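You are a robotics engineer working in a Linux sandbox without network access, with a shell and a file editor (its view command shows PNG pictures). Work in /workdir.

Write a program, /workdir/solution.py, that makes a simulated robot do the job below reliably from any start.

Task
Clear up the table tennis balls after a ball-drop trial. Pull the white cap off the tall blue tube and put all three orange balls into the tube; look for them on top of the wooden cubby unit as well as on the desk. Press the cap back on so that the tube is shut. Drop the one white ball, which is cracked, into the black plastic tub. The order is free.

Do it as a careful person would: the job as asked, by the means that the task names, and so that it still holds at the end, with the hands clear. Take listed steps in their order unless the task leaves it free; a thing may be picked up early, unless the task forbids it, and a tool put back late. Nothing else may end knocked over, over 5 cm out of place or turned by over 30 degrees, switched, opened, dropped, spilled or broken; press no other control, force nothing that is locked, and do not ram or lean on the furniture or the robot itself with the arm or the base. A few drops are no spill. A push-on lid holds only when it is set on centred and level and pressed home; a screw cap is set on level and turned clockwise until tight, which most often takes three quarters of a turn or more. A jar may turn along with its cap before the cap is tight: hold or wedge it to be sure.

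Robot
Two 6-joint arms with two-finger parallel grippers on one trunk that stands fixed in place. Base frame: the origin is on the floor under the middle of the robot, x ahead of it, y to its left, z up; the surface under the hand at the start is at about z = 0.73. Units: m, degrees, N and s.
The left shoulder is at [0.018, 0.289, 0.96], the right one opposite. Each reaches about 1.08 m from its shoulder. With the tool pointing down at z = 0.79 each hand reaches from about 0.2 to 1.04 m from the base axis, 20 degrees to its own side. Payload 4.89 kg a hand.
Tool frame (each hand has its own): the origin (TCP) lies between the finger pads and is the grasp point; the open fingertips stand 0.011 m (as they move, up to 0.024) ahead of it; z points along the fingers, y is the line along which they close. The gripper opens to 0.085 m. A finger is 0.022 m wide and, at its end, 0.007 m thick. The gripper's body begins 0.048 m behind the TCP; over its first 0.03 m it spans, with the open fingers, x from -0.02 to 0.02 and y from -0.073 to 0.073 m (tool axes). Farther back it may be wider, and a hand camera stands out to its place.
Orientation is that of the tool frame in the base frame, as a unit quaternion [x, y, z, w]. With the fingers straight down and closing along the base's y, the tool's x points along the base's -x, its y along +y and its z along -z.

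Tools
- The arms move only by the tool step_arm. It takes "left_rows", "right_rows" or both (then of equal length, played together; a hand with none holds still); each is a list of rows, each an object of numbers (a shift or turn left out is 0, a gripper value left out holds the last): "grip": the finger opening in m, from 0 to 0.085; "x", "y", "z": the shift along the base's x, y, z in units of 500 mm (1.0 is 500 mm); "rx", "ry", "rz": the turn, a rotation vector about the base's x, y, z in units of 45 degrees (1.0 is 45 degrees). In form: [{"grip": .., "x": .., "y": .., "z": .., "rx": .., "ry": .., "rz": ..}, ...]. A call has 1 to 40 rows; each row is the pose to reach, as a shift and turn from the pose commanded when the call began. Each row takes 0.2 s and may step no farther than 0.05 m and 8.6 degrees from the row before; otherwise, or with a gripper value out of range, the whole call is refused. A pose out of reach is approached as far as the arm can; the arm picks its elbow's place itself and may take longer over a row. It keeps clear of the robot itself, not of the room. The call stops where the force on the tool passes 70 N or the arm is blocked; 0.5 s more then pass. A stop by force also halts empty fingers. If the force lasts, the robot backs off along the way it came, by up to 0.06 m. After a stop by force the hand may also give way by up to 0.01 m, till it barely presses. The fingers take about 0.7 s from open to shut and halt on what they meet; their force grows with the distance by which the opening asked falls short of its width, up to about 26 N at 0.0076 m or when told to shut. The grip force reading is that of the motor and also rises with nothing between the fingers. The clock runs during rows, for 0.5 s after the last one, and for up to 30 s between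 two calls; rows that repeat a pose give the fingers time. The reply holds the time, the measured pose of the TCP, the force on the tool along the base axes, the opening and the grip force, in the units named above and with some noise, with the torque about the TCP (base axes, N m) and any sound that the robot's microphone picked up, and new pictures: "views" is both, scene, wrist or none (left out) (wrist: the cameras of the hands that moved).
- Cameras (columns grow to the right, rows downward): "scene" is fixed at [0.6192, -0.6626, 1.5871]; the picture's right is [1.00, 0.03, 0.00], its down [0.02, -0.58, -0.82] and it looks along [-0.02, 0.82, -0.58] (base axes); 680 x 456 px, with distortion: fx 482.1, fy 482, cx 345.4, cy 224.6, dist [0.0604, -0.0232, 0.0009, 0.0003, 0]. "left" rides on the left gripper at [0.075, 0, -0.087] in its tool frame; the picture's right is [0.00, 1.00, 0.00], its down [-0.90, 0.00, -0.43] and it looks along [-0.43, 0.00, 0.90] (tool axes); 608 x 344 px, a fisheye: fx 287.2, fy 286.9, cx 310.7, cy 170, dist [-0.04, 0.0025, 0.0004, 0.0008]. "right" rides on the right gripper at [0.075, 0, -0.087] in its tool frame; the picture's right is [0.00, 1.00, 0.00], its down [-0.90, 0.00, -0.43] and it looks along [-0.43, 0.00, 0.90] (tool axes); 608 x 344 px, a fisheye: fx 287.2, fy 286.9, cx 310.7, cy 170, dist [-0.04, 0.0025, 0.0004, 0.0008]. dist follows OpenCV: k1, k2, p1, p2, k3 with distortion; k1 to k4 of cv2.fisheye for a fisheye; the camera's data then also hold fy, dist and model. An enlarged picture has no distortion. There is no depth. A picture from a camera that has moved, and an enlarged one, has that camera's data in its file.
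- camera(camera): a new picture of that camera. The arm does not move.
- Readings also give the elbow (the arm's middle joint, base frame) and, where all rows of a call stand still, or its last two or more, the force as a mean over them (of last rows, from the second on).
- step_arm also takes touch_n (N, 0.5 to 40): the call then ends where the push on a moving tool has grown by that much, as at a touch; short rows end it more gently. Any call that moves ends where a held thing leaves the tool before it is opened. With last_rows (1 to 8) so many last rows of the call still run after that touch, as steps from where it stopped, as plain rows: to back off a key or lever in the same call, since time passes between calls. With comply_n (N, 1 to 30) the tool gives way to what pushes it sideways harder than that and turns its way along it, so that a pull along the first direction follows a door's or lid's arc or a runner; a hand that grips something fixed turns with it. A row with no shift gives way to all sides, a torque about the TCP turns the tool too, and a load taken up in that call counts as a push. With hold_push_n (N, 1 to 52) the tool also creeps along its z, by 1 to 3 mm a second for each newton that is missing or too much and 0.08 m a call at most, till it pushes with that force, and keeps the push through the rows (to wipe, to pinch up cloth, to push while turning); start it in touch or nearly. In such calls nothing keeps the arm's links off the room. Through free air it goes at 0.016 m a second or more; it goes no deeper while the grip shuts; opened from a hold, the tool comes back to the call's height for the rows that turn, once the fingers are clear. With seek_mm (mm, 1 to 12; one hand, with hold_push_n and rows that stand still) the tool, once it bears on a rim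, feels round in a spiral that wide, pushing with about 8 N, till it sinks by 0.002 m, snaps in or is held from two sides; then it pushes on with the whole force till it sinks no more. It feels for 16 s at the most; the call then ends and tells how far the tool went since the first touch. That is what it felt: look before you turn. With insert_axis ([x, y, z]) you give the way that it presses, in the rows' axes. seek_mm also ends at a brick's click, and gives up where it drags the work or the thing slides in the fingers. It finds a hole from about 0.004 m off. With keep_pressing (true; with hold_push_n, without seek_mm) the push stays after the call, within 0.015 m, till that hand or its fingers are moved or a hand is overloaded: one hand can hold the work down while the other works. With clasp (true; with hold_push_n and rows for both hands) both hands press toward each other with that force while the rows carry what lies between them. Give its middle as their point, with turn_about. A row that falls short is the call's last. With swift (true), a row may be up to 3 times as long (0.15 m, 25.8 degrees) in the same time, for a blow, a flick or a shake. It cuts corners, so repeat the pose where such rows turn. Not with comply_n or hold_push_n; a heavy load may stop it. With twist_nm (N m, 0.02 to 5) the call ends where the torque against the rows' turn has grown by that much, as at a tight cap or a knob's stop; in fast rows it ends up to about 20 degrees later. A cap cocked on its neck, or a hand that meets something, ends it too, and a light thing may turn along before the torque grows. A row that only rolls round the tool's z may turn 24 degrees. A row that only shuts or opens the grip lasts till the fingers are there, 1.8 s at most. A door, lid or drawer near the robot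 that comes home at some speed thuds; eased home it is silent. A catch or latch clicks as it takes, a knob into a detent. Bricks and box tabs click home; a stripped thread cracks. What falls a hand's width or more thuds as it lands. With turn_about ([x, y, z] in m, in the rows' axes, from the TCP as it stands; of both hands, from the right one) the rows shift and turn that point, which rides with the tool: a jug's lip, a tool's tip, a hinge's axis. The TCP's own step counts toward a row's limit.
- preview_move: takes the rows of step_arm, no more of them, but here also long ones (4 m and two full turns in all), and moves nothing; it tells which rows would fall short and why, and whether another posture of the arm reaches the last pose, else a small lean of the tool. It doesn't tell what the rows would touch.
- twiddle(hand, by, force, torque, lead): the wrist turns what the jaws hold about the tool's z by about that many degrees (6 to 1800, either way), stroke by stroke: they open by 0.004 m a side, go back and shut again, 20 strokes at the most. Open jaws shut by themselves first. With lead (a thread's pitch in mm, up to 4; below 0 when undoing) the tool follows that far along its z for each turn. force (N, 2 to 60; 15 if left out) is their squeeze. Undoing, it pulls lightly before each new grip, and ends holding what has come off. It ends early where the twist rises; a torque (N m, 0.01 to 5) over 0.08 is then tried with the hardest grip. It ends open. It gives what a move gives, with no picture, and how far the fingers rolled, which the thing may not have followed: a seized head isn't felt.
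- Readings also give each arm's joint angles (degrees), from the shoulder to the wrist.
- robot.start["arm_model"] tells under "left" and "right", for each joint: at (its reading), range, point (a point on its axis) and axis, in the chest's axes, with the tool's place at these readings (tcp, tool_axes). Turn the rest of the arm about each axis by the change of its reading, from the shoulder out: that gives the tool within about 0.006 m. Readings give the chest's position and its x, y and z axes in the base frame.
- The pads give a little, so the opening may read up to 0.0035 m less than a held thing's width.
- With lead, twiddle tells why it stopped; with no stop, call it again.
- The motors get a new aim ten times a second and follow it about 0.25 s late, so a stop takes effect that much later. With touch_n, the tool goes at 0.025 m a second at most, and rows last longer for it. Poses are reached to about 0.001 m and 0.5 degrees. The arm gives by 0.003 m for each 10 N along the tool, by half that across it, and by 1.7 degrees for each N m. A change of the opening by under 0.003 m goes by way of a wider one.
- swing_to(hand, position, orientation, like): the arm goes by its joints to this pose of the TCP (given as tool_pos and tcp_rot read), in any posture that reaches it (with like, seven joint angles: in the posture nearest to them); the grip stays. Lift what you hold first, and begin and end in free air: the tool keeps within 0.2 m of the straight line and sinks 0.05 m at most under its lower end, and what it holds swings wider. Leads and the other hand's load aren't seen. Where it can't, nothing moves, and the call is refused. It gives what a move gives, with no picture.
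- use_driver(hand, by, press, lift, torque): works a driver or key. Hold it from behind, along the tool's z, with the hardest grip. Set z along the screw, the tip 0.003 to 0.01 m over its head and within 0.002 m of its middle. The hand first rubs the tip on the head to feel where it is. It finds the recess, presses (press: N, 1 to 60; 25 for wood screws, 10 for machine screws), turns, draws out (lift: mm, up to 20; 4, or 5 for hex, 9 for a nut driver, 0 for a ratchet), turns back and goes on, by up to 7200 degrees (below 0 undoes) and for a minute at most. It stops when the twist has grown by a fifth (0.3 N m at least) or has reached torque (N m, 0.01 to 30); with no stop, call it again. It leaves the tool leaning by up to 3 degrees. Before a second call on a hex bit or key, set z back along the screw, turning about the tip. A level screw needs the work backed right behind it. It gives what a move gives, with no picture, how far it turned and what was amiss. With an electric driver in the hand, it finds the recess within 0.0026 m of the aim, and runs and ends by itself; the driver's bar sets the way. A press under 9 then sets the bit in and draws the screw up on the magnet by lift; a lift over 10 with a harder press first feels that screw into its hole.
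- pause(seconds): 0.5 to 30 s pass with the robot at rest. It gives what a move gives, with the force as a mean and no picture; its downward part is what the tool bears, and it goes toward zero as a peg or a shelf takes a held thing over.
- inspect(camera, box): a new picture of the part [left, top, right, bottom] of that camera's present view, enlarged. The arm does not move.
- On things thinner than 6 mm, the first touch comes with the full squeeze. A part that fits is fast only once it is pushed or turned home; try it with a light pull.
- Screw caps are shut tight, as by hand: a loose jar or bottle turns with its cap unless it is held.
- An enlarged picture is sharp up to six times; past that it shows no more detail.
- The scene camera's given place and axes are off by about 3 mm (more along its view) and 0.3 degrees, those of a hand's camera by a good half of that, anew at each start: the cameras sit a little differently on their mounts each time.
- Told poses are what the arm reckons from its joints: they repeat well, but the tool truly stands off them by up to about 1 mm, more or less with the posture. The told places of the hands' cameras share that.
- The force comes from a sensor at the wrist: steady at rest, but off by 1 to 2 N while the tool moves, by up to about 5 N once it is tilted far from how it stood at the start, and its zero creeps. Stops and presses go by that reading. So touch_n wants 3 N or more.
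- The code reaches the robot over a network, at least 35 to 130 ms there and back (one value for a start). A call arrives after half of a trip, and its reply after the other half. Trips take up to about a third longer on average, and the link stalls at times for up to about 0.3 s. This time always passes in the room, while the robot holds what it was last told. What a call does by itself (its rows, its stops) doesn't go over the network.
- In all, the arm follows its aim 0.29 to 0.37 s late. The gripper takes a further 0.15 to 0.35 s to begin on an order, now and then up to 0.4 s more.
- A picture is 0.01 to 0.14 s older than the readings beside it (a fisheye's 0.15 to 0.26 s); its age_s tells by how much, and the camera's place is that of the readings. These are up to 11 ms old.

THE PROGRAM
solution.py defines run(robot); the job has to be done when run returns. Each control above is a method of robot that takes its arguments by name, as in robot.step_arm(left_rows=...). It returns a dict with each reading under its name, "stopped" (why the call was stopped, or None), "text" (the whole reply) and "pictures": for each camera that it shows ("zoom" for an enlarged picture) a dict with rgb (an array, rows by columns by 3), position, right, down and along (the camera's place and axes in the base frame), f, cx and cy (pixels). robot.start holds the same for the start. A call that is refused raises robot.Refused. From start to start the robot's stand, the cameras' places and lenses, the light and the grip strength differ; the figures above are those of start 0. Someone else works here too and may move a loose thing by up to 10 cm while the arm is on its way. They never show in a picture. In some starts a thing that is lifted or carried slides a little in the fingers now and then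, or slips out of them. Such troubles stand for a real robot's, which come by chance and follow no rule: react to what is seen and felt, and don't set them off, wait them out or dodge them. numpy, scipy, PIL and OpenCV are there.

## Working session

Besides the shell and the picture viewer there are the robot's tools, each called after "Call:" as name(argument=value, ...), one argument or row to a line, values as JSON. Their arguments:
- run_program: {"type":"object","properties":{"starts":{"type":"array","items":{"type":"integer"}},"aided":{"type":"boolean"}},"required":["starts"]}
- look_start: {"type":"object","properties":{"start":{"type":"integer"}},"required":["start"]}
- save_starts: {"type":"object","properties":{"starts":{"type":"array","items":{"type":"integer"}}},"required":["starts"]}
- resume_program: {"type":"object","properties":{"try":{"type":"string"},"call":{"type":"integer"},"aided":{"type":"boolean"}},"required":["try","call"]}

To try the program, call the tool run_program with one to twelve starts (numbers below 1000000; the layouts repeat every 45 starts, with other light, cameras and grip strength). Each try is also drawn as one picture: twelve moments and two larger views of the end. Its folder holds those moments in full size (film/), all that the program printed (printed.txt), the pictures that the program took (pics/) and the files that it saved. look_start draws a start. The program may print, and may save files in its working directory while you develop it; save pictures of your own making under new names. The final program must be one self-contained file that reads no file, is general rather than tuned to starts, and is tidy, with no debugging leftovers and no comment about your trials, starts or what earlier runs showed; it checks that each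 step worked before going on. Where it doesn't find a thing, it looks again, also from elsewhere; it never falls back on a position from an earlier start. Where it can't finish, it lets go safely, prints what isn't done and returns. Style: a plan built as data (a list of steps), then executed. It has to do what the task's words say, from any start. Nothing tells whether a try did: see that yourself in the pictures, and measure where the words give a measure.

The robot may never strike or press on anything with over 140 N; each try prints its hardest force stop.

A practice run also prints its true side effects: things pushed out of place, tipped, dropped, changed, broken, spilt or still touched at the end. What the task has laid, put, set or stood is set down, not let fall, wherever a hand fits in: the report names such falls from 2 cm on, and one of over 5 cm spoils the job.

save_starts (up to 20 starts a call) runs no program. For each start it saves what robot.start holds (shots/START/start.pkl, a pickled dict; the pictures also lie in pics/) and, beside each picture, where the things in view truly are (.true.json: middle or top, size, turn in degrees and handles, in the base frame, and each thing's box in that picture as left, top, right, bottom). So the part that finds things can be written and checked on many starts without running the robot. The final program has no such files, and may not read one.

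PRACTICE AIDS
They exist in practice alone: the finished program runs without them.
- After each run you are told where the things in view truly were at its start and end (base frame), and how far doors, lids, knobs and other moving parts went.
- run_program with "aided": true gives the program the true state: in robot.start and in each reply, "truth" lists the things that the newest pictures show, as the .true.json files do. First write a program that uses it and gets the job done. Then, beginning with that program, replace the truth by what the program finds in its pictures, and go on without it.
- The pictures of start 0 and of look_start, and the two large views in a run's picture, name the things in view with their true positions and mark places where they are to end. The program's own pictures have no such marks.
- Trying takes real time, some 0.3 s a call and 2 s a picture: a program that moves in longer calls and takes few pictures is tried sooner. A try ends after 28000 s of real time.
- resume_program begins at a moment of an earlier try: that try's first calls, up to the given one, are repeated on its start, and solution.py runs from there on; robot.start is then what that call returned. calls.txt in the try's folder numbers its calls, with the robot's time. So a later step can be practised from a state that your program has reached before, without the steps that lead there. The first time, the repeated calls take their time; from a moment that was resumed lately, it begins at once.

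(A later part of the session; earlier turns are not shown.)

```bash
cd /workdir; cat src/a_head.py src/b1_view.py
```

```text
"""Clear up the table tennis balls.

The left hand drops the cracked white ball into the tub. The right hand then holds
the tube from the side while the left pulls the cap off, stands it on the desk,
fetches the three orange balls and presses the cap back on. Every place is measured
in the pictures, and measured again from close by just before it is used.
"""
from copy import copy
from dataclasses import dataclass
from functools import partial
from typing import Callable

import cv2
import numpy as np
from scipy import ndimage
from scipy.spatial.transform import Rotation


@dataclass
class Box:
    """An open box with round corners, measured inside its rim."""
    width: float
    length: float
    height: float
    corner: float

    def inset(self, points, rim):
        """How far inside its rim (x, y, z, turn) points lie; below zero outside it."""
        local = Rotation.from_euler("z", -rim[3]).apply(points - rim[:3])[..., :2]
        beyond = np.abs(local) - np.array([self.width, self.length]) / 2 + self.corner
        return self.corner - np.linalg.norm(np.maximum(beyond, 0), axis=-1) - np.minimum(beyond.max(-1), 0)


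# Sizes of the things, in metres.
DESK_Z = 0.73
BALL_R = 0.020
TUBE_R, TUBE_H = 0.0245, 0.135
CAP_R, CAP_H = 0.028, 0.022
CAP_SEAT = 0.127                    # lower edge of the shut cap over the tube's foot
TRAY = Box(width=0.144, length=0.194, height=0.032, corner=0.02)
TUB = Box(width=0.128, length=0.196, height=0.136, corner=0.03)

OPEN = 0.085            # the fingers' full opening
TUBE_SQUEEZE = 0.040    # the opening asked for to hold the tube
TUBE_GRASP = 0.085      # how far over its foot it is held

# Heights at which the left hand passes over the tube, and over the tub and the cubby unit.
LOW, HIGH = DESK_Z + 0.20, DESK_Z + 0.40

# Poses (position, heading, tilt) from which the left hand looks for things.
VIEWPOINTS = [((0.55, 0.10, 1.15), 0, 5), ((0.68, 0.12, 1.30), 0, 25), ((0.50, 0.35, 1.20), -25, 15),
              ((0.42, 0.12, 1.15), 0, 0), ((0.62, -0.10, 1.20), -10, 10)]

RIGHT_ASIDE = (0.36, -0.40, 1.25)    # where the right hand waits till it is needed
BESIDE_TUBE = (0.03, 0.22, 0.0)      # how far the left hand keeps off while the right one moves
CAMERA_MOUNT = (0.075, 0.0, -0.087)  # a hand's camera in its tool frame, nominally
BLUR_LOSS = 0.33                     # pixels by which blur shrinks a ball's radius
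UP = np.array([0.0, 0.0, 1.0])


class Trouble(Exception):
    """A step cannot be finished."""


def unit(v):
    return v / np.linalg.norm(v, axis=-1, keepdims=True)


def gap(a, b):
    """Level distance between two points."""
    return float(np.hypot(a[0] - b[0], a[1] - b[1]))


def level(degrees):
    """Level unit vector with this heading."""
    return np.array([np.cos(np.radians(degrees)), np.sin(np.radians(degrees)), 0.0])


def at_height(point, z):
    return np.array([point[0], point[1], z])


def on_desk(point):
    return point[2] < DESK_Z + 0.05
# ---------------------------------------------------------------------------
# Pictures, and fitting outlines to them
# ---------------------------------------------------------------------------

def finger_reach(opening):
    """How far the fingertips stand ahead of the TCP at this opening."""
    return float(np.interp(opening, [0.0, 0.02, 0.04, 0.06, 0.085],
                           [0.024, 0.0238, 0.0225, 0.019, 0.011]))


def box_corners(xs, ys, zs):
    return np.array([(x, y, z) for x in xs for y in ys for z in zs], float)


class View:
    """A picture with its camera.

    For a hand's camera, `hand` is the tool's (position, rotation, opening) and `mount` the
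    camera's place in the tool frame.
    """

    def __init__(self, picture, hand=None, mount=CAMERA_MOUNT):
        self.rgb = picture["rgb"].astype(np.float32)
        self.origin = np.array(picture["position"], float)
        self.axes = np.array([picture["right"], picture["down"], picture["along"]], float)
        self.focal = np.array([picture["f"], picture.get("fy", picture["f"])])
        self.middle = np.array([picture["cx"], picture["cy"]]) - 0.5
        self.dist = np.array(picture.get("dist", np.zeros(5)), float)
        self.fisheye = picture.get("model") == "fisheye"
        self.hand = hand
        self.clear = np.zeros(self.rgb.shape[:2], np.uint8)     # pixels that show the room
        self.clear[2:-2, 2:-2] = 1
        if self.fisheye:
            rows, columns = np.indices(self.clear.shape)
            self.clear[np.hypot(columns - self.middle[0], rows - self.middle[1])
                       > 1.02 * self.focal[0]] = 0
        if hand is not None:
            self.origin = hand[0] + hand[1].apply(mount)
            self.hide_fingers(*hand)
        self._maps, self.balls = {}, None

    def hide_fingers(self, pos, rot, opening):
        half, tip = opening / 2, finger_reach(opening)
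        for side in (-1, 1):
            pad = box_corners((-0.012, 0.012), side * (half + np.array([0, 0.009])), (tip - 0.04, tip))
            back = box_corners((-0.009, 0.009), side * (half + np.array([0, 0.017])),
                               (tip - 0.04, tip - 0.004))
            links = np.vstack([
                box_corners((-0.015, 0.015), side * (half + np.array([-0.002, 0.031])), (tip - 0.036,)),
                box_corners((-0.02, 0.02), side * np.array([0.014, 0.052 + half / 2]), (-0.06,))])
            for part in (pad, back, links):
                hull = cv2.convexHull(self.project(pos + rot.apply(part)).round().astype(np.int32))
                cv2.fillConvexPoly(self.clear, hull, 0)
        self.clear[-14:] = 0

    def project(self, points):
        """Pixels of points; those behind the camera land far outside the picture."""
        x, y, z = np.moveaxis((np.asarray(points) - self.origin) @ self.axes.T, -1, 0)
        k = self.dist
        if self.fisheye:
            off = np.maximum(np.hypot(x, y), 1e-9)
            angle = np.arctan2(off, z)
            a2 = np.minimum(angle, 1.5) ** 2
            scale = angle * (1 + a2 * (k[0] + a2 * (k[1] + a2 * (k[2] + a2 * k[3])))) / off
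            u, v = x * scale, y * scale
        else:
            x, y = x / np.maximum(z, 1e-3), y / np.maximum(z, 1e-3)
            r2 = np.minimum(x * x + y * y, 1.2)
            scale = 1 + r2 * (k[0] + r2 * (k[1] + r2 * k[4]))
            u = x * scale + 2 * k[2] * x * y + k[3] * (r2 + 2 * x * x)
            v = y * scale + 2 * k[3] * x * y + k[2] * (r2 + 2 * y * y)
        return np.stack([u, v], -1) * self.focal + self.middle

    def rays(self, pixels):
        """Unit directions of pixels, in the base frame."""
        matrix = np.array([[self.focal[0], 0, self.middle[0]], [0, self.focal[1], self.middle[1]],
                           [0, 0, 1]])
        undistort = cv2.fisheye.undistortPoints if self.fisheye else cv2.undistortPoints
        flat = undistort(np.array(pixels, float).reshape(-1, 1, 2), matrix, self.dist)[:, 0]
        return unit(np.c_[flat, np.ones(len(flat))]) @ self.axes

    def along_sight(self, point, z):
        """Where the line of sight through a point passes a height."""
        sight = point - self.origin
        return self.origin + sight * (z - self.origin[2]) / sight[2]

    @staticmethod
    def sample(image, pixels):
        """Interpolated values of an image at any array of pixels."""
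        flat = np.clip(pixels, -9, 9999).reshape(-1, 2).astype(np.float32)
        grid = np.zeros((-(-len(flat) // 1024), 1024, 2), np.float32)
        grid.reshape(-1, 2)[:len(flat)] = flat
        values = cv2.remap(image, grid, None, cv2.INTER_LINEAR)
        return values.reshape(-1, *image.shape[2:])[:len(flat)].reshape(
            pixels.shape[:-1] + image.shape[2:])

    def shows(self, pixels):
        return self.sample(self.clear, pixels) > 0

    def map(self, name):
        """A feature of each pixel; the one-channel ones are high on the thing they name."""
        if name not in self._maps:
            soft = cv2.GaussianBlur(self.rgb, (0, 0), 0.8)
            r, g, b = cv2.split(soft)
            light = (r + g + b) / 3
            fine = np.log(light + 20) - cv2.GaussianBlur(np.log(light + 20), (0, 0), 2)
            lit = (self.clear > 0) & (light >= np.percentile(light[self.clear > 0], 70))
            tint = np.log(soft + 20) - np.log(np.median(soft[lit], axis=0) + 20)
            self._maps.update({
                "colour": soft / 255,
                "tone": np.log(soft + 20),
                "light": np.log(light + 20),
                "dark": -np.log(light + 20),
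                "dim": -light / 255,
                "fine": fine,       # without soft shadows
                "pale": np.float32((np.ptp(tint, axis=-1) < 0.2) & (tint.mean(-1) > -0.75)),
                "orange": (r - 0.75 * g - 0.25 * b) / 255,
                "blue": (b - r) / (r + b + 30),
            })
        return self._maps[name]

    def slopes(self, name, blur):
        """Gradient of a one-channel feature, per pixel."""
        if (name, blur) not in self._maps:
            soft = cv2.GaussianBlur(self.map(name), (0, 0), blur)
            self._maps[name, blur] = np.dstack(np.gradient(soft)[::-1])
        return self._maps[name, blur]

    def trace(self, outline):
        """Pixels and outward normals along an outline of short pieces (..., piece, end, xyz).

        A piece runs so that the thing lies on its right in the picture.
        """
        ends = self.project(outline)
        step = ends[..., 1, :] - ends[..., 0, :]
        step /= np.maximum(np.linalg.norm(step, axis=-1, keepdims=True), 1e-9)
        return ends.mean(-2), np.stack([step[..., 1], -step[..., 0]], -1)

    def match(self, outline, name, blur, floor, signed=False):
        """How well edges run along each outline (up to 1); `floor` is the faintest that counts."""
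        pixels, normals = self.trace(outline)
        slope = self.sample(self.slopes(name, blur), pixels)
        across, total = -(slope * normals).sum(-1), (slope * slope).sum(-1)
        if signed:
            votes = across * np.abs(across) / (total + floor ** 2)
        else:
            votes = (2 * across ** 2 - total) / (total + floor ** 2)
        shown = self.shows(pixels)
        return (votes * shown).sum(-1) / np.maximum(shown.sum(-1), 0.6 * shown.shape[-1])

    def edges(self, outline, name, reach, floor):
        """The clearest edge within `reach` pixels of each piece: its pixel, normal and worth."""
        pixels, normals = self.trace(outline)
        offsets = np.arange(-reach - 1, reach + 1.01, 0.5)
        lines = pixels[:, None] + offsets[:, None] * normals[:, None]
        profile = self.sample(self.map(name), lines)
        drop = profile[:, :-2] - profile[:, 2:]
        drop = np.linalg.norm(drop, axis=-1) / np.sqrt(3) if drop.ndim == 3 else drop
        shown = self.shows(lines)
        drop = drop * shown[:, 1:-1]
        peaks = (drop[:, 1:-1] > drop[:, :-2]) & (drop[:, 1:-1] >= drop[:, 2:])
        nearness = 1 - 0.5 * (offsets[2:-2] / reach) ** 2
        best = np.argmax(np.sqrt(np.maximum(drop[:, 1:-1], 0)) * peaks * nearness, axis=1) + 1
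        row = np.arange(len(best))
        before, top, after = (drop[row, best + i] for i in (-1, 0, 1))
        shift = np.clip(0.5 * (before - after) / np.minimum(before - 2 * top + after, -1e-9), -1, 1)
        found = pixels + (offsets[best + 1] + 0.5 * shift)[:, None] * normals
        visible = self.shows(pixels)
        worth = np.clip(top / floor - 0.5, 0, 1) * peaks[row, best - 1] * visible
        return found, normals, worth, visible


def fit(views, outline, guess, passes, free=None, slack=0.02):
    """Fit `outline(pose, eye)` to the edges in some views.

    Each pass is (feature, reach in pixels, faintest edge); `free` lists the parts of the pose
    that may change, and `slack` how far they may before that costs as much as a pixel.
    Returns the pose and the share of the visible outline that lies on an edge.
    """
    start, pose = np.array(guess, float), np.array(guess, float)
    free = list(range(len(pose))) if free is None else list(free)
    slack = np.broadcast_to(slack, pose.shape)[free]
    for name, reach, floor in passes:
        anchor = pose.copy()
        found = [view.edges(outline(pose, view.origin), name, reach, floor) for view in views]
        worth = np.concatenate([edge[2] for edge in found])

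        def misses(trial):
            return np.concatenate([
                ((view.project(outline(trial, view.origin)).mean(-2) - edge[0]) * edge[1]).sum(-1)
                for view, edge in zip(views, found)])

        miss = misses(anchor)
        jacobian = np.stack([(misses(anchor + 1e-4 * np.eye(len(pose))[i]) - miss) / 1e-4
                             for i in free], axis=1)
        step = np.zeros(len(free))
        for scale in np.geomspace(reach, max(0.7, reach / 5), 8):
            weight = worth / (1 + ((miss + jacobian @ step) / scale) ** 2) ** 2
            step = np.linalg.solve((jacobian.T * weight) @ jacobian + np.diag(slack ** -2.0),
                                   -(jacobian.T * weight) @ miss - (anchor - start)[free] / slack ** 2)
        pose[free] += step
    visible = np.concatenate([edge[3] for edge in found])
    on_edge = worth * (np.abs(miss + jacobian @ step) < 1.3)
    return pose, float(on_edge.sum() / max(visible.sum(), 0.5 * len(visible)))


def pieces(points):
    """A chain of points (..., point, xyz) as an outline."""
    return np.stack([points[..., :-1, :], points[..., 1:, :]], -2)


def arc(centre, radius, first, last, count):
    """Level arc; from a larger angle to a smaller one it outlines a disc seen from above."""
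    angles = np.linspace(first, last, count + 1, axis=-1)
    ring = np.stack([np.cos(angles), np.sin(angles), 0 * angles], -1)
    return pieces(centre[..., None, :] + radius * ring / np.cos((last - first) / count / 2).mean())


def ball_outline(centre, eye, count=40):
    sight = centre - eye
    distance = np.linalg.norm(sight, axis=-1, keepdims=True)
    sight = sight / distance
    a = unit(np.cross(sight, [0.03, 1.0, 0.0]))
    b = np.cross(sight, a)
    angles = np.linspace(0, 2 * np.pi, count + 1)[:, None]
    radius = BALL_R * np.sqrt(np.maximum(1 - (BALL_R / distance) ** 2, 0.01)) / np.cos(np.pi / count)
    middle = centre - sight * BALL_R ** 2 / distance
    return pieces(middle[..., None, :] + radius[..., None]
                  * (np.cos(angles) * a[..., None, :] + np.sin(angles) * b[..., None, :]))


def facing(centre, radius, eye):
    """Angle toward the eye round an upright cylinder, and from there to its flanks."""
    toward = eye[:2] - centre[..., :2]
    return (np.arctan2(toward[..., 1], toward[..., 0]),
            np.arccos(np.minimum(radius / np.maximum(np.linalg.norm(toward, axis=-1), 1e-6), 0.99)))


def flanks(foot, radius, heights, eye, count):
    """The two sides of an upright cylinder between two heights over its foot."""
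    toward, spread = facing(foot, radius, eye)
    sides = []
    for angle, (low, high) in ((toward - spread, heights), (toward + spread, heights[::-1])):
        base = foot + radius * np.stack([np.cos(angle), np.sin(angle), 0 * angle], -1)
        sides.append(pieces(base[..., None, :] + np.linspace(low, high, count + 1)[:, None] * UP))
    return np.concatenate(sides, -3)


def near_arc(centre, radius, eye, count):
    """The side of a level circle that faces an eye above it."""
    toward, spread = facing(centre, radius, eye)
    return arc(centre, radius, toward + 0.9 * spread, toward - 0.9 * spread, count)


def disc_outline(centre, radius, count):
    turn = np.zeros(centre.shape[:-1])
    return arc(centre, radius, turn + 2 * np.pi, turn, count)


def cap_outline(top, eye):
    """A cap seen from above: its face and the near side of its lower edge."""
    return np.concatenate([disc_outline(top, CAP_R, 48),
                           near_arc(top - CAP_H * UP, CAP_R, eye, 14)], -3)


def cap_on_side_outline(middle, heading, eye):
    """A cap that stands on its side like a wheel, its axis along a heading."""
    frame = np.array([UP, level(heading - 90), level(heading)])
    middle, eye = middle @ frame.T, frame @ eye
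    half = np.sign(eye[2] - middle[..., 2:]) * CAP_H / 2 * UP
    return np.concatenate([disc_outline(middle + half, CAP_R, 24), near_arc(middle - half, CAP_R, eye, 12),
                           flanks(middle, CAP_R, (-0.009, 0.009), eye, 5)], -3) @ frame


def rim_outline(pose, box, count=12):
    """The straight sides of a box's rim; a pose is (x, y, z, turn in radians)."""
    x, y, corner = box.width / 2, box.length / 2, box.corner
    sides = [((-x, corner - y), (-x, y - corner)), ((corner - x, y), (x - corner, y)),
             ((x, y - corner), (x, corner - y)), ((x - corner, -y), (corner - x, -y))]
    flat = np.concatenate([pieces(np.linspace(a, b, count + 1)) for a, b in sides])
    cos, sin = (f(pose[..., 3])[..., None, None] for f in (np.cos, np.sin))
    return pose[..., None, None, :3] + np.stack(
        [flat[..., 0] * cos - flat[..., 1] * sin, flat[..., 0] * sin + flat[..., 1] * cos,
         0 * flat[..., 0] * cos], -1)


def level_grid(xs, ys, z, step):
    x, y = np.meshgrid(np.arange(xs[0], xs[1], step), np.arange(ys[0], ys[1], step), indexing="ij")
    return np.stack([x, y, np.full_like(x, z)], -1)


def grid_around(point, radius, step):
    return level_grid((point[0] - radius, point[0] + radius),
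                      (point[1] - radius, point[1] + radius), point[2], step)


def best_places(grid, score, least, count, apart=7):
    """The places of the highest separate peaks of a score."""
    peaks = np.argwhere((score == ndimage.maximum_filter(score, apart)) & (score > least))
    return [grid[tuple(i)] for i in sorted(peaks, key=lambda i: -score[tuple(i)])[:count]]
```

```bash
cd /workdir; cat src/b2_things.py src/b3_things.py
```

```text
# ---------------------------------------------------------------------------
# Finding the things
# ---------------------------------------------------------------------------

@dataclass
class Ball:
    colour: str
    centre: np.ndarray
    spread: np.ndarray      # covariance of the centre
    quality: float

    def apart(self, other):
        """Distance to another sighting, in standard deviations."""
        offset = self.centre - other.centre
        return float(np.sqrt(offset @ np.linalg.solve(self.spread + other.spread, offset)))


def camera_mount(view):
    """Where a hand's camera really sits in the tool frame, from its open fingertips, or None."""
    pos, rot, opening = view.hand
    edges = [((0.0105, 0.007, 0.002), (0.0105, 0.007, 0.007), 4),
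             ((0.010, 0.0055, 0.0095), (0.010, 0.0015, 0.0095), 5),
             ((0.006, 0.0, 0.011), (-0.006, 0.0, 0.011), 7),
             ((-0.011, 0.0, 0.004), (-0.011, 0.0, -0.018), 8)]
    tips = np.concatenate([
        pieces(((np.linspace(a, b, count + 1) + [0, opening / 2, 0]) * [1, side, 1])[::-side])
        for side in (-1, 1) for a, b, count in edges])
    bare = copy(view)
    bare.clear = np.ones_like(view.clear)
    shift, on_edge = fit([bare], lambda shift, _: pos + (tips - shift) @ rot.as_matrix().T, np.zeros(3),
                         [("dark", 9, 0.03), ("dark", 5, 0.03), ("dim", 2.5, 0.015), ("dim", 2, 0.015)],
                         slack=0.004)
    return rot.inv().apply(view.origin - pos) + shift if on_edge > 0.7 else None


def within_reach(point):
    return (0.2 < point[0] < 1.2 and abs(point[1]) < 0.7
            and DESK_Z < point[2] < DESK_Z + 0.45)


def round_spots(view):
    """The clearest round outlines of any size and contrast, as (pixel, radius)."""
    image = np.dstack([view.map("tone"), 8 * view.map("orange")])
    clear, spots = view.clear.astype(np.float32), []
    y, x = np.mgrid[-15:16, -15:16]
    radii = 5.3 * 2 ** (np.arange(8) / 6)
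    for scale in (1, 2, 4, 8):
        down, right = np.gradient(image, axis=(0, 1))
        weight = clear / ((right ** 2 + down ** 2).sum(-1) + 0.02 ** 2)
        grain = [(right ** 2 - down ** 2).sum(-1) * weight, (2 * right * down).sum(-1) * weight]
        scores = []
        for radius in radii:
            ring = np.exp(-((np.hypot(x, y) - radius) / 0.9) ** 2)
            ring /= ring.sum()
            along = sum(cv2.filter2D(part, -1, ring * wave(2 * np.arctan2(y, x)))
                        for part, wave in zip(grain, (np.cos, np.sin)))
            scores.append(along / np.maximum(cv2.filter2D(clear, -1, ring), 0.6))
        scores = np.array(scores)
        peaks = (scores == ndimage.maximum_filter(scores, (3, 5, 5))) & (scores > 0.4)
        spots += [(scores[k, row, column], np.array([column, row]) * scale, radii[k] * scale)
                  for k, row, column in np.argwhere(peaks)]
        image, clear = cv2.pyrDown(image), cv2.pyrDown(clear)
    return [spot[1:] for spot in sorted(spots, key=lambda spot: -spot[0])[:100]]


def colour_at(view, centre):
    """'orange', 'white' or None for what the view shows where a ball would be."""
    rim = view.trace(ball_outline(centre, view.origin))[0]
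    middle = view.project(centre)
    inside = np.vstack([middle + (rim - middle) * share for share in (0.25, 0.5, 0.75)])
    shown = view.shows(inside)
    if shown.mean() < 0.5:
        return None
    red, green, blue = np.median(view.sample(view.map("colour"), inside)[shown], axis=0) + 1e-3
    if red > 0.15 and 0.3 < green / red < 0.85 and blue / red < 0.55:
        return "orange"
    if red > 0.18 and 0.72 < green / red < 1.15 and 0.55 < blue / red < 1.2:
        return "white"
    return None


def roundness(view, colour, centres):
    """How clearly the view shows a ball's outline at each of some places."""
    outlines = ball_outline(centres, view.origin, 28)
    if colour == "orange":
        return view.match(outlines, "orange", 0.7, 0.005, signed=True)
    return view.match(outlines, "fine", 0.7, 0.002)


def measure_ball(view, colour, guess, reach=2.5, slack=0.05):
    """Fit a ball near a guess to one view; its apparent size gives the distance."""
    name, floor = ("orange", 0.01) if colour == "orange" else ("colour", 0.006)
    centre, on_edge = fit([view], ball_outline, guess,
                          [(name, reach, floor), (name, 2.0, floor), (name, 1.5, floor)], slack=slack)
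    quality = float(roundness(view, colour, centre) * (1 + on_edge) / 2)
    ray, size = unit(centre - view.origin), view.focal[0] * BALL_R
    distance = size / (size / np.linalg.norm(centre - view.origin) + BLUR_LOSS)
    across, along = 0.002 + 0.005 * distance, 0.01 * distance + 0.3 * distance ** 2 / size
    spread = across ** 2 * np.eye(3) + along ** 2 * np.outer(ray, ray)
    return Ball(colour, view.origin + distance * ray, spread, quality)


def balls_in(view, colour):
    """What may be balls of a colour in one view, the clearest first."""
    if view.balls is None:
        balls = []
        for pixel, radius in round_spots(view):
            rays = view.rays(pixel + radius * np.array([[0, 0], [1, 0], [-1, 0], [0, 1], [0, -1]]))
            width = max(np.linalg.norm(rays[1:] - rays[0], axis=1).mean(), 1e-3)
            guess = view.origin + rays[0] * BALL_R / width
            seen = colour_at(view, guess)
            if seen:
                ball = measure_ball(view, seen, guess, max(2.5, 0.12 * radius))
                if ball.quality > 0.5 and colour_at(view, ball.centre) == seen:
                    balls.append(ball)
        balls.sort(key=lambda ball: -ball.quality)
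        view.balls = [ball for i, ball in enumerate(balls) if all(ball.apart(b) > 2 for b in balls[:i])]
    return [ball for ball in view.balls if ball.colour == colour]


def fuse(balls):
    weights = [np.linalg.inv(ball.spread) for ball in balls]
    spread = np.linalg.inv(sum(weights))
    return Ball(balls[0].colour, spread @ sum(w @ b.centre for w, b in zip(weights, balls)), spread,
                sum(ball.quality ** 2 for ball in balls))


def find_balls(views, colour):
    """Balls of a colour on which at least two views agree, the surest first."""
    sightings = [balls_in(view, colour) for view in views]
    groups = []
    for own in sightings:
        for seed in own:
            group = [seed]
            for others in sightings:
                if others is not own and others:
                    nearest = min(others, key=fuse(group).apart)
                    if fuse(group).apart(nearest) < 3.3:
                        group.append(nearest)
            if len(group) > 1 and within_reach(fuse(group).centre):
                groups.append(group)
    balls, taken = [], set()
    for group in sorted(groups, key=lambda group: -fuse(group).quality):
        if not taken & set(map(id, group)):
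            taken |= set(map(id, group))
            balls.append(fuse(group))
    return balls


def balls_near(view, colour, place, span, least):
    """Balls at the height of a place and within `span` of it, the likeliest first."""
    grid = grid_around(place, span, 1.3 * np.linalg.norm(place - view.origin) / view.focal[0])
    balls = [measure_ball(view, colour, guess, slack=(0.01, 0.01, 0.004))
             for guess in best_places(grid, roundness(view, colour, grid), 0.3, 12, apart=11)
             if colour_at(view, guess) == colour]
    return sorted((ball for ball in balls if ball.quality > least),
                  key=lambda ball: gap(ball.centre, place) - ball.quality)


def count_in_tube(view, foot):
    """How many balls a view straight down the tube shows, from the size of the top one."""
    lining = view.trace(disc_outline(foot + (TUBE_H - 0.01) * UP, 0.7 * TUBE_R, 24))[0]
    if np.median(view.sample(view.map("blue"), lining)) > 0:
        return 0
    scores = []
    for below in range(3):
        centre, on_edge = fit([view], ball_outline, foot + (0.004 + BALL_R * (1 + 2 * below)) * UP,
                              [("dark", 4, 0.03), ("dark", 2, 0.03)], free=(0, 1), slack=0.002)
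        scores.append(on_edge + view.match(ball_outline(centre, view.origin), "dark", 0.5, 0.02, signed=True))
    return 1 + int(np.argmax(scores))
def tube_outline(foot, eye, count=14):
    """The tube's foot and its flanks, whose sheen makes it look a little slimmer than it is."""
    return np.concatenate([flanks(foot, TUBE_R - 0.001, (0.01, 0.09), eye, count),
                           near_arc(foot, TUBE_R, eye, count)], -3)


def find_tube(views, near=None):
    """The foot of the blue tube, anywhere on the desk or near a place, or None."""
    grid = (level_grid((0.2, 1.0), (-0.6, 0.6), DESK_Z, 0.006) if near is None
            else grid_around(at_height(near, DESK_Z), 0.14, 0.004))
    score = 0
    for view in views:
        front = grid + TUBE_R * unit((view.origin - grid) * [1, 1, 0])
        front = view.project(front[..., None, :] + np.linspace(0.03, 0.09, 5)[:, None] * UP)
        usual = np.median(view.map("blue")[view.clear > 0])
        blue = (view.sample(view.map("blue"), front) > usual + 0.09).mean(-1)
        outlines = tube_outline(grid, view.origin, 5)
        score = score + blue * view.match(outlines, "dark", 1.5, 0.04, signed=True)
    for guess in best_places(grid, score, 0.35 * min(len(views), 3), 3):
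        foot, on_edge = fit(views, tube_outline, guess,
                            [("dark", 6, 0.04), ("dim", 3, 0.02), ("dim", 2, 0.02)], free=(0, 1))
        if on_edge > 0.5:
            return foot
    return None


def blue_height(view, foot):
    """How far over its foot the tube shows blue in a close view from the side."""
    toward, heights = unit(at_height(view.origin - foot, 0)), np.arange(0.105, 0.165, 0.0005)
    lines = (foot + TUBE_R * toward + heights[:, None, None] * UP
             + np.outer((-0.004, 0, 0.004), np.cross(UP, toward)))
    blue = view.sample(view.map("blue"), view.project(lines)).mean(1)
    return heights[np.argmax(np.r_[blue[:-1] < np.median(blue[:30]) - 0.1, True])]


def find_rim(views, box, guess, span, step, rise=0.0):
    """A dark box's rim near a place, as ((x, y, z, turn), share on an edge).

    It is sought within `span` sideways and `rise` up and down.
    """
    offsets = np.arange(-span, span + 1e-6, step)
    poses = np.stack(np.meshgrid(guess[0] + offsets, guess[1] + offsets,
                                 guess[2] + np.arange(-rise, rise + 1e-6, 1.5 * step),
                                 np.radians(np.arange(-90, 90, 10))), -1).reshape(-1, 4)
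    outlines = rim_outline(poses, box, 5)
    blurs = [0.5 * step * view.focal[0] / np.linalg.norm(guess[:3] - view.origin) for view in views]
    score = sum(view.match(outlines, "dark", blur, 0.1 / blur, signed=True)
                for view, blur in zip(views, blurs))
    fits = [fit(views, lambda pose, _: rim_outline(pose, box), pose,
                [("dark", 2.5 * max(blurs), 0.04), ("dark", 4, 0.04), ("dim", 2.5, 0.015)],
                free=(0, 1, 2, 3) if rise else (0, 1, 3), slack=(0.02, 0.02, 0.02, 0.3))
            for pose in poses[np.argsort(-score)[:4]]]
    return max(fits, key=lambda found: found[1])


def find_tub(views):
    """The rim of the black tub, from the space that looks black in all views, or None."""
    step = 0.015
    grid = np.stack([level_grid((0.25, 1.15), (-0.65, 0.65), z, step)
                     for z in np.arange(DESK_Z + step, DESK_Z + 0.45, step)], 2)
    black = seen = 0
    for view in views:
        pixels, light = view.project(grid), view.map("light")
        shown = view.shows(pixels)
        dark = view.sample(light, pixels) < np.percentile(light[view.clear > 0], 75) - 0.9
        black, seen = black + (dark & shown), seen + shown
    score = ndimage.uniform_filter((black / np.maximum(seen, 3)) ** 3, (8, 8, 7), mode="constant")
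    rims = []
    for middle in best_places(grid, score, 0.2, 3, apart=9):
        rim = middle + TUB.height / 2 * UP
        for _ in range(2):
            rim, on_edge = find_rim(views, TUB, rim, 0.048, 0.012, 0.054)
        inside = np.linalg.norm(grid - rim[:3] + TUB.height / 2 * UP, axis=-1) < step
        if score[inside].max(initial=0) > 0.3:
            rims.append((rim, on_edge))
    rim, on_edge = max(rims, key=lambda found: found[1], default=(None, 0))
    return rim if on_edge > 0.35 else None


def measure_cap_from_side(view, expected):
    """The middle of the cap's lower edge and its lean about the line of sight, or None."""
    ahead = unit(at_height(expected - view.origin, 0))
    frame = np.array([ahead, np.cross(UP, ahead), UP])
    sides = flanks(expected, CAP_R, (0.002, CAP_H - 0.002), view.origin, 10)
    upright = (np.concatenate([sides, near_arc(expected, CAP_R, view.origin, 24)]) - expected) @ frame.T

    def outline(pose, _=None):
        x, y, z = np.moveaxis(upright, -1, 0)
        cos, sin = (f(pose[..., 3])[..., None, None] for f in (np.cos, np.sin))
        leaning = np.stack([x + 0 * cos, y * cos - z * sin, y * sin + z * cos], -1)
        return expected + (leaning + pose[..., None, None, :3]) @ frame

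    offsets = np.arange(-0.012, 0.0121, 0.0008)
    poses = np.stack(np.meshgrid(0, offsets, offsets, np.radians(np.arange(-24, 25, 3))), -1).reshape(-1, 4)
    score = sum(view.match(part, "light", 1.5, 0.008) for part in np.split(outline(poses), [len(sides)], 1))
    pose, on_edge = max((fit([view], outline, guess, [("colour", 3, 0.01), ("colour", 2, 0.01)],
                             slack=(0.0005, 0.01, 0.01, 0.3)) for guess in poses[np.argsort(-score)[:5]]),
                        key=lambda found: found[1])
    return (expected + pose[:3] @ frame, pose[3] * ahead) if on_edge > 0.6 else None


def find_caps(view, near, span):
    """Places near a given one where the middle of the cap's face may be, the likeliest first."""
    grid = grid_around(near, span, 1.5 * np.linalg.norm(near - view.origin) / view.focal[0])
    faces = []
    for guess in best_places(grid, view.match(cap_outline(grid, view.origin), "light", 0.8, 0.006), 0.3, 4):
        face, on_edge = fit([view], cap_outline, guess, [("tone", 3, 0.012), ("tone", 2, 0.012)],
                            free=(0, 1))
        faces.append((on_edge + view.match(cap_outline(face, view.origin), "light", 0.5, 0.006), face))
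    return [face for score, face in sorted(faces, key=lambda found: -found[0]) if score > 1.15]


def pale_specks(views, xs, ys, count):
    """Places on a part of the desk where something small and pale shows, the clearest first."""
    step, marks, seen = 0.004, 0, 0
    grid = level_grid(xs, ys, DESK_Z + CAP_H, step)
    for view in views:
        pale, detail = cv2.erode(view.map("pale") * view.clear, np.ones((5, 5))), np.abs(view.map("fine"))
        edges = cv2.GaussianBlur(np.clip(detail / np.median(detail[pale > 0]) - 3, 0, 4) * pale, (0, 0), 1)
        pixels = view.project(grid)
        marks = marks + np.sqrt(ndimage.gaussian_filter(view.sample(edges, pixels), CAP_R / 2 / step))
        seen = seen + ndimage.gaussian_filter(1.0 * view.shows(pixels), CAP_R / 2 / step)
    marks = marks / np.maximum(seen, min(len(views), 2.5))
    ring = np.abs(np.hypot(*np.mgrid[-12:13, -12:13]) - 12) < 0.5
    return best_places(grid, marks - ndimage.percentile_filter(marks, 60, footprint=ring), 0.15, count, 9)


def match_fallen_cap(views, near, headings):
    """The best match to a cap near a place, as (score, middle, heading).

    The cap stands on its side with its axis along one of some headings, or lies flat for None.
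    """
    pixel = min(np.linalg.norm(near - view.origin) / view.focal[0] for view in views)
    grid = grid_around(at_height(near, DESK_Z + CAP_R + 0.001), 0.02, max(1.2 * pixel, 0.0012)).reshape(-1, 3)
    showing = [view for view in views if view.shows(view.project(near))]
    scores = np.zeros((len(headings), len(grid)))
    for view in showing:
        for score, heading in zip(scores, headings):
            outlines = (cap_outline(grid + (CAP_H - CAP_R) * UP, view.origin) if heading is None
                        else cap_on_side_outline(grid, heading, view.origin))
            inside = view.project(0.7 * outlines[:, :, 0] + 0.3 * grid[:, None])
            score += (view.match(outlines, "fine", 0.7, 0.002)
                      * view.sample(view.map("pale"), inside).mean(-1) ** 2)
    turn, place = np.unravel_index(scores.argmax(), scores.shape)
    return scores.max() / max(len(showing), min(len(views), 2.5)), grid[place], headings[turn]


def find_fallen_cap(views, xs, ys):
    """Where the cap may have come to rest, as (middle, heading), the likeliest first."""
    matches = sorted((match_fallen_cap(views, speck, [None, *range(0, 180, 10)])
                      for speck in pale_specks(views, xs, ys, 6 + 2 * len(views))), key=lambda match: -match[0])
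    return [match for i, match in enumerate(matches)
            if match[0] > 0.2 and all(gap(match[1], other[1]) > 0.04 for other in matches[:i])]


def clutter(view, places, desk):
    """The share of the desk round each place that does not look like the bare desk at `desk`."""
    disc = grid_around(np.zeros(3), 0.075, 0.003).reshape(-1, 3)
    disc = disc[np.linalg.norm(disc, axis=1) < 0.075]
    tone = view.map("tone")
    pixels = view.project(desk + 2 * disc)
    usual = np.median(view.sample(tone, pixels)[view.shows(pixels)], axis=0)
    pixels = view.project(places[:, None] + disc)
    change = view.sample(tone, pixels) - usual
    sharp = np.linalg.norm(view.sample(view.slopes("light", 0.5), pixels), axis=-1) > 0.07
    odd = sharp | (np.ptp(change, axis=-1) > 0.25) | (change.mean(-1) < -0.8) | ~view.shows(pixels)
    return odd.mean(-1)
```

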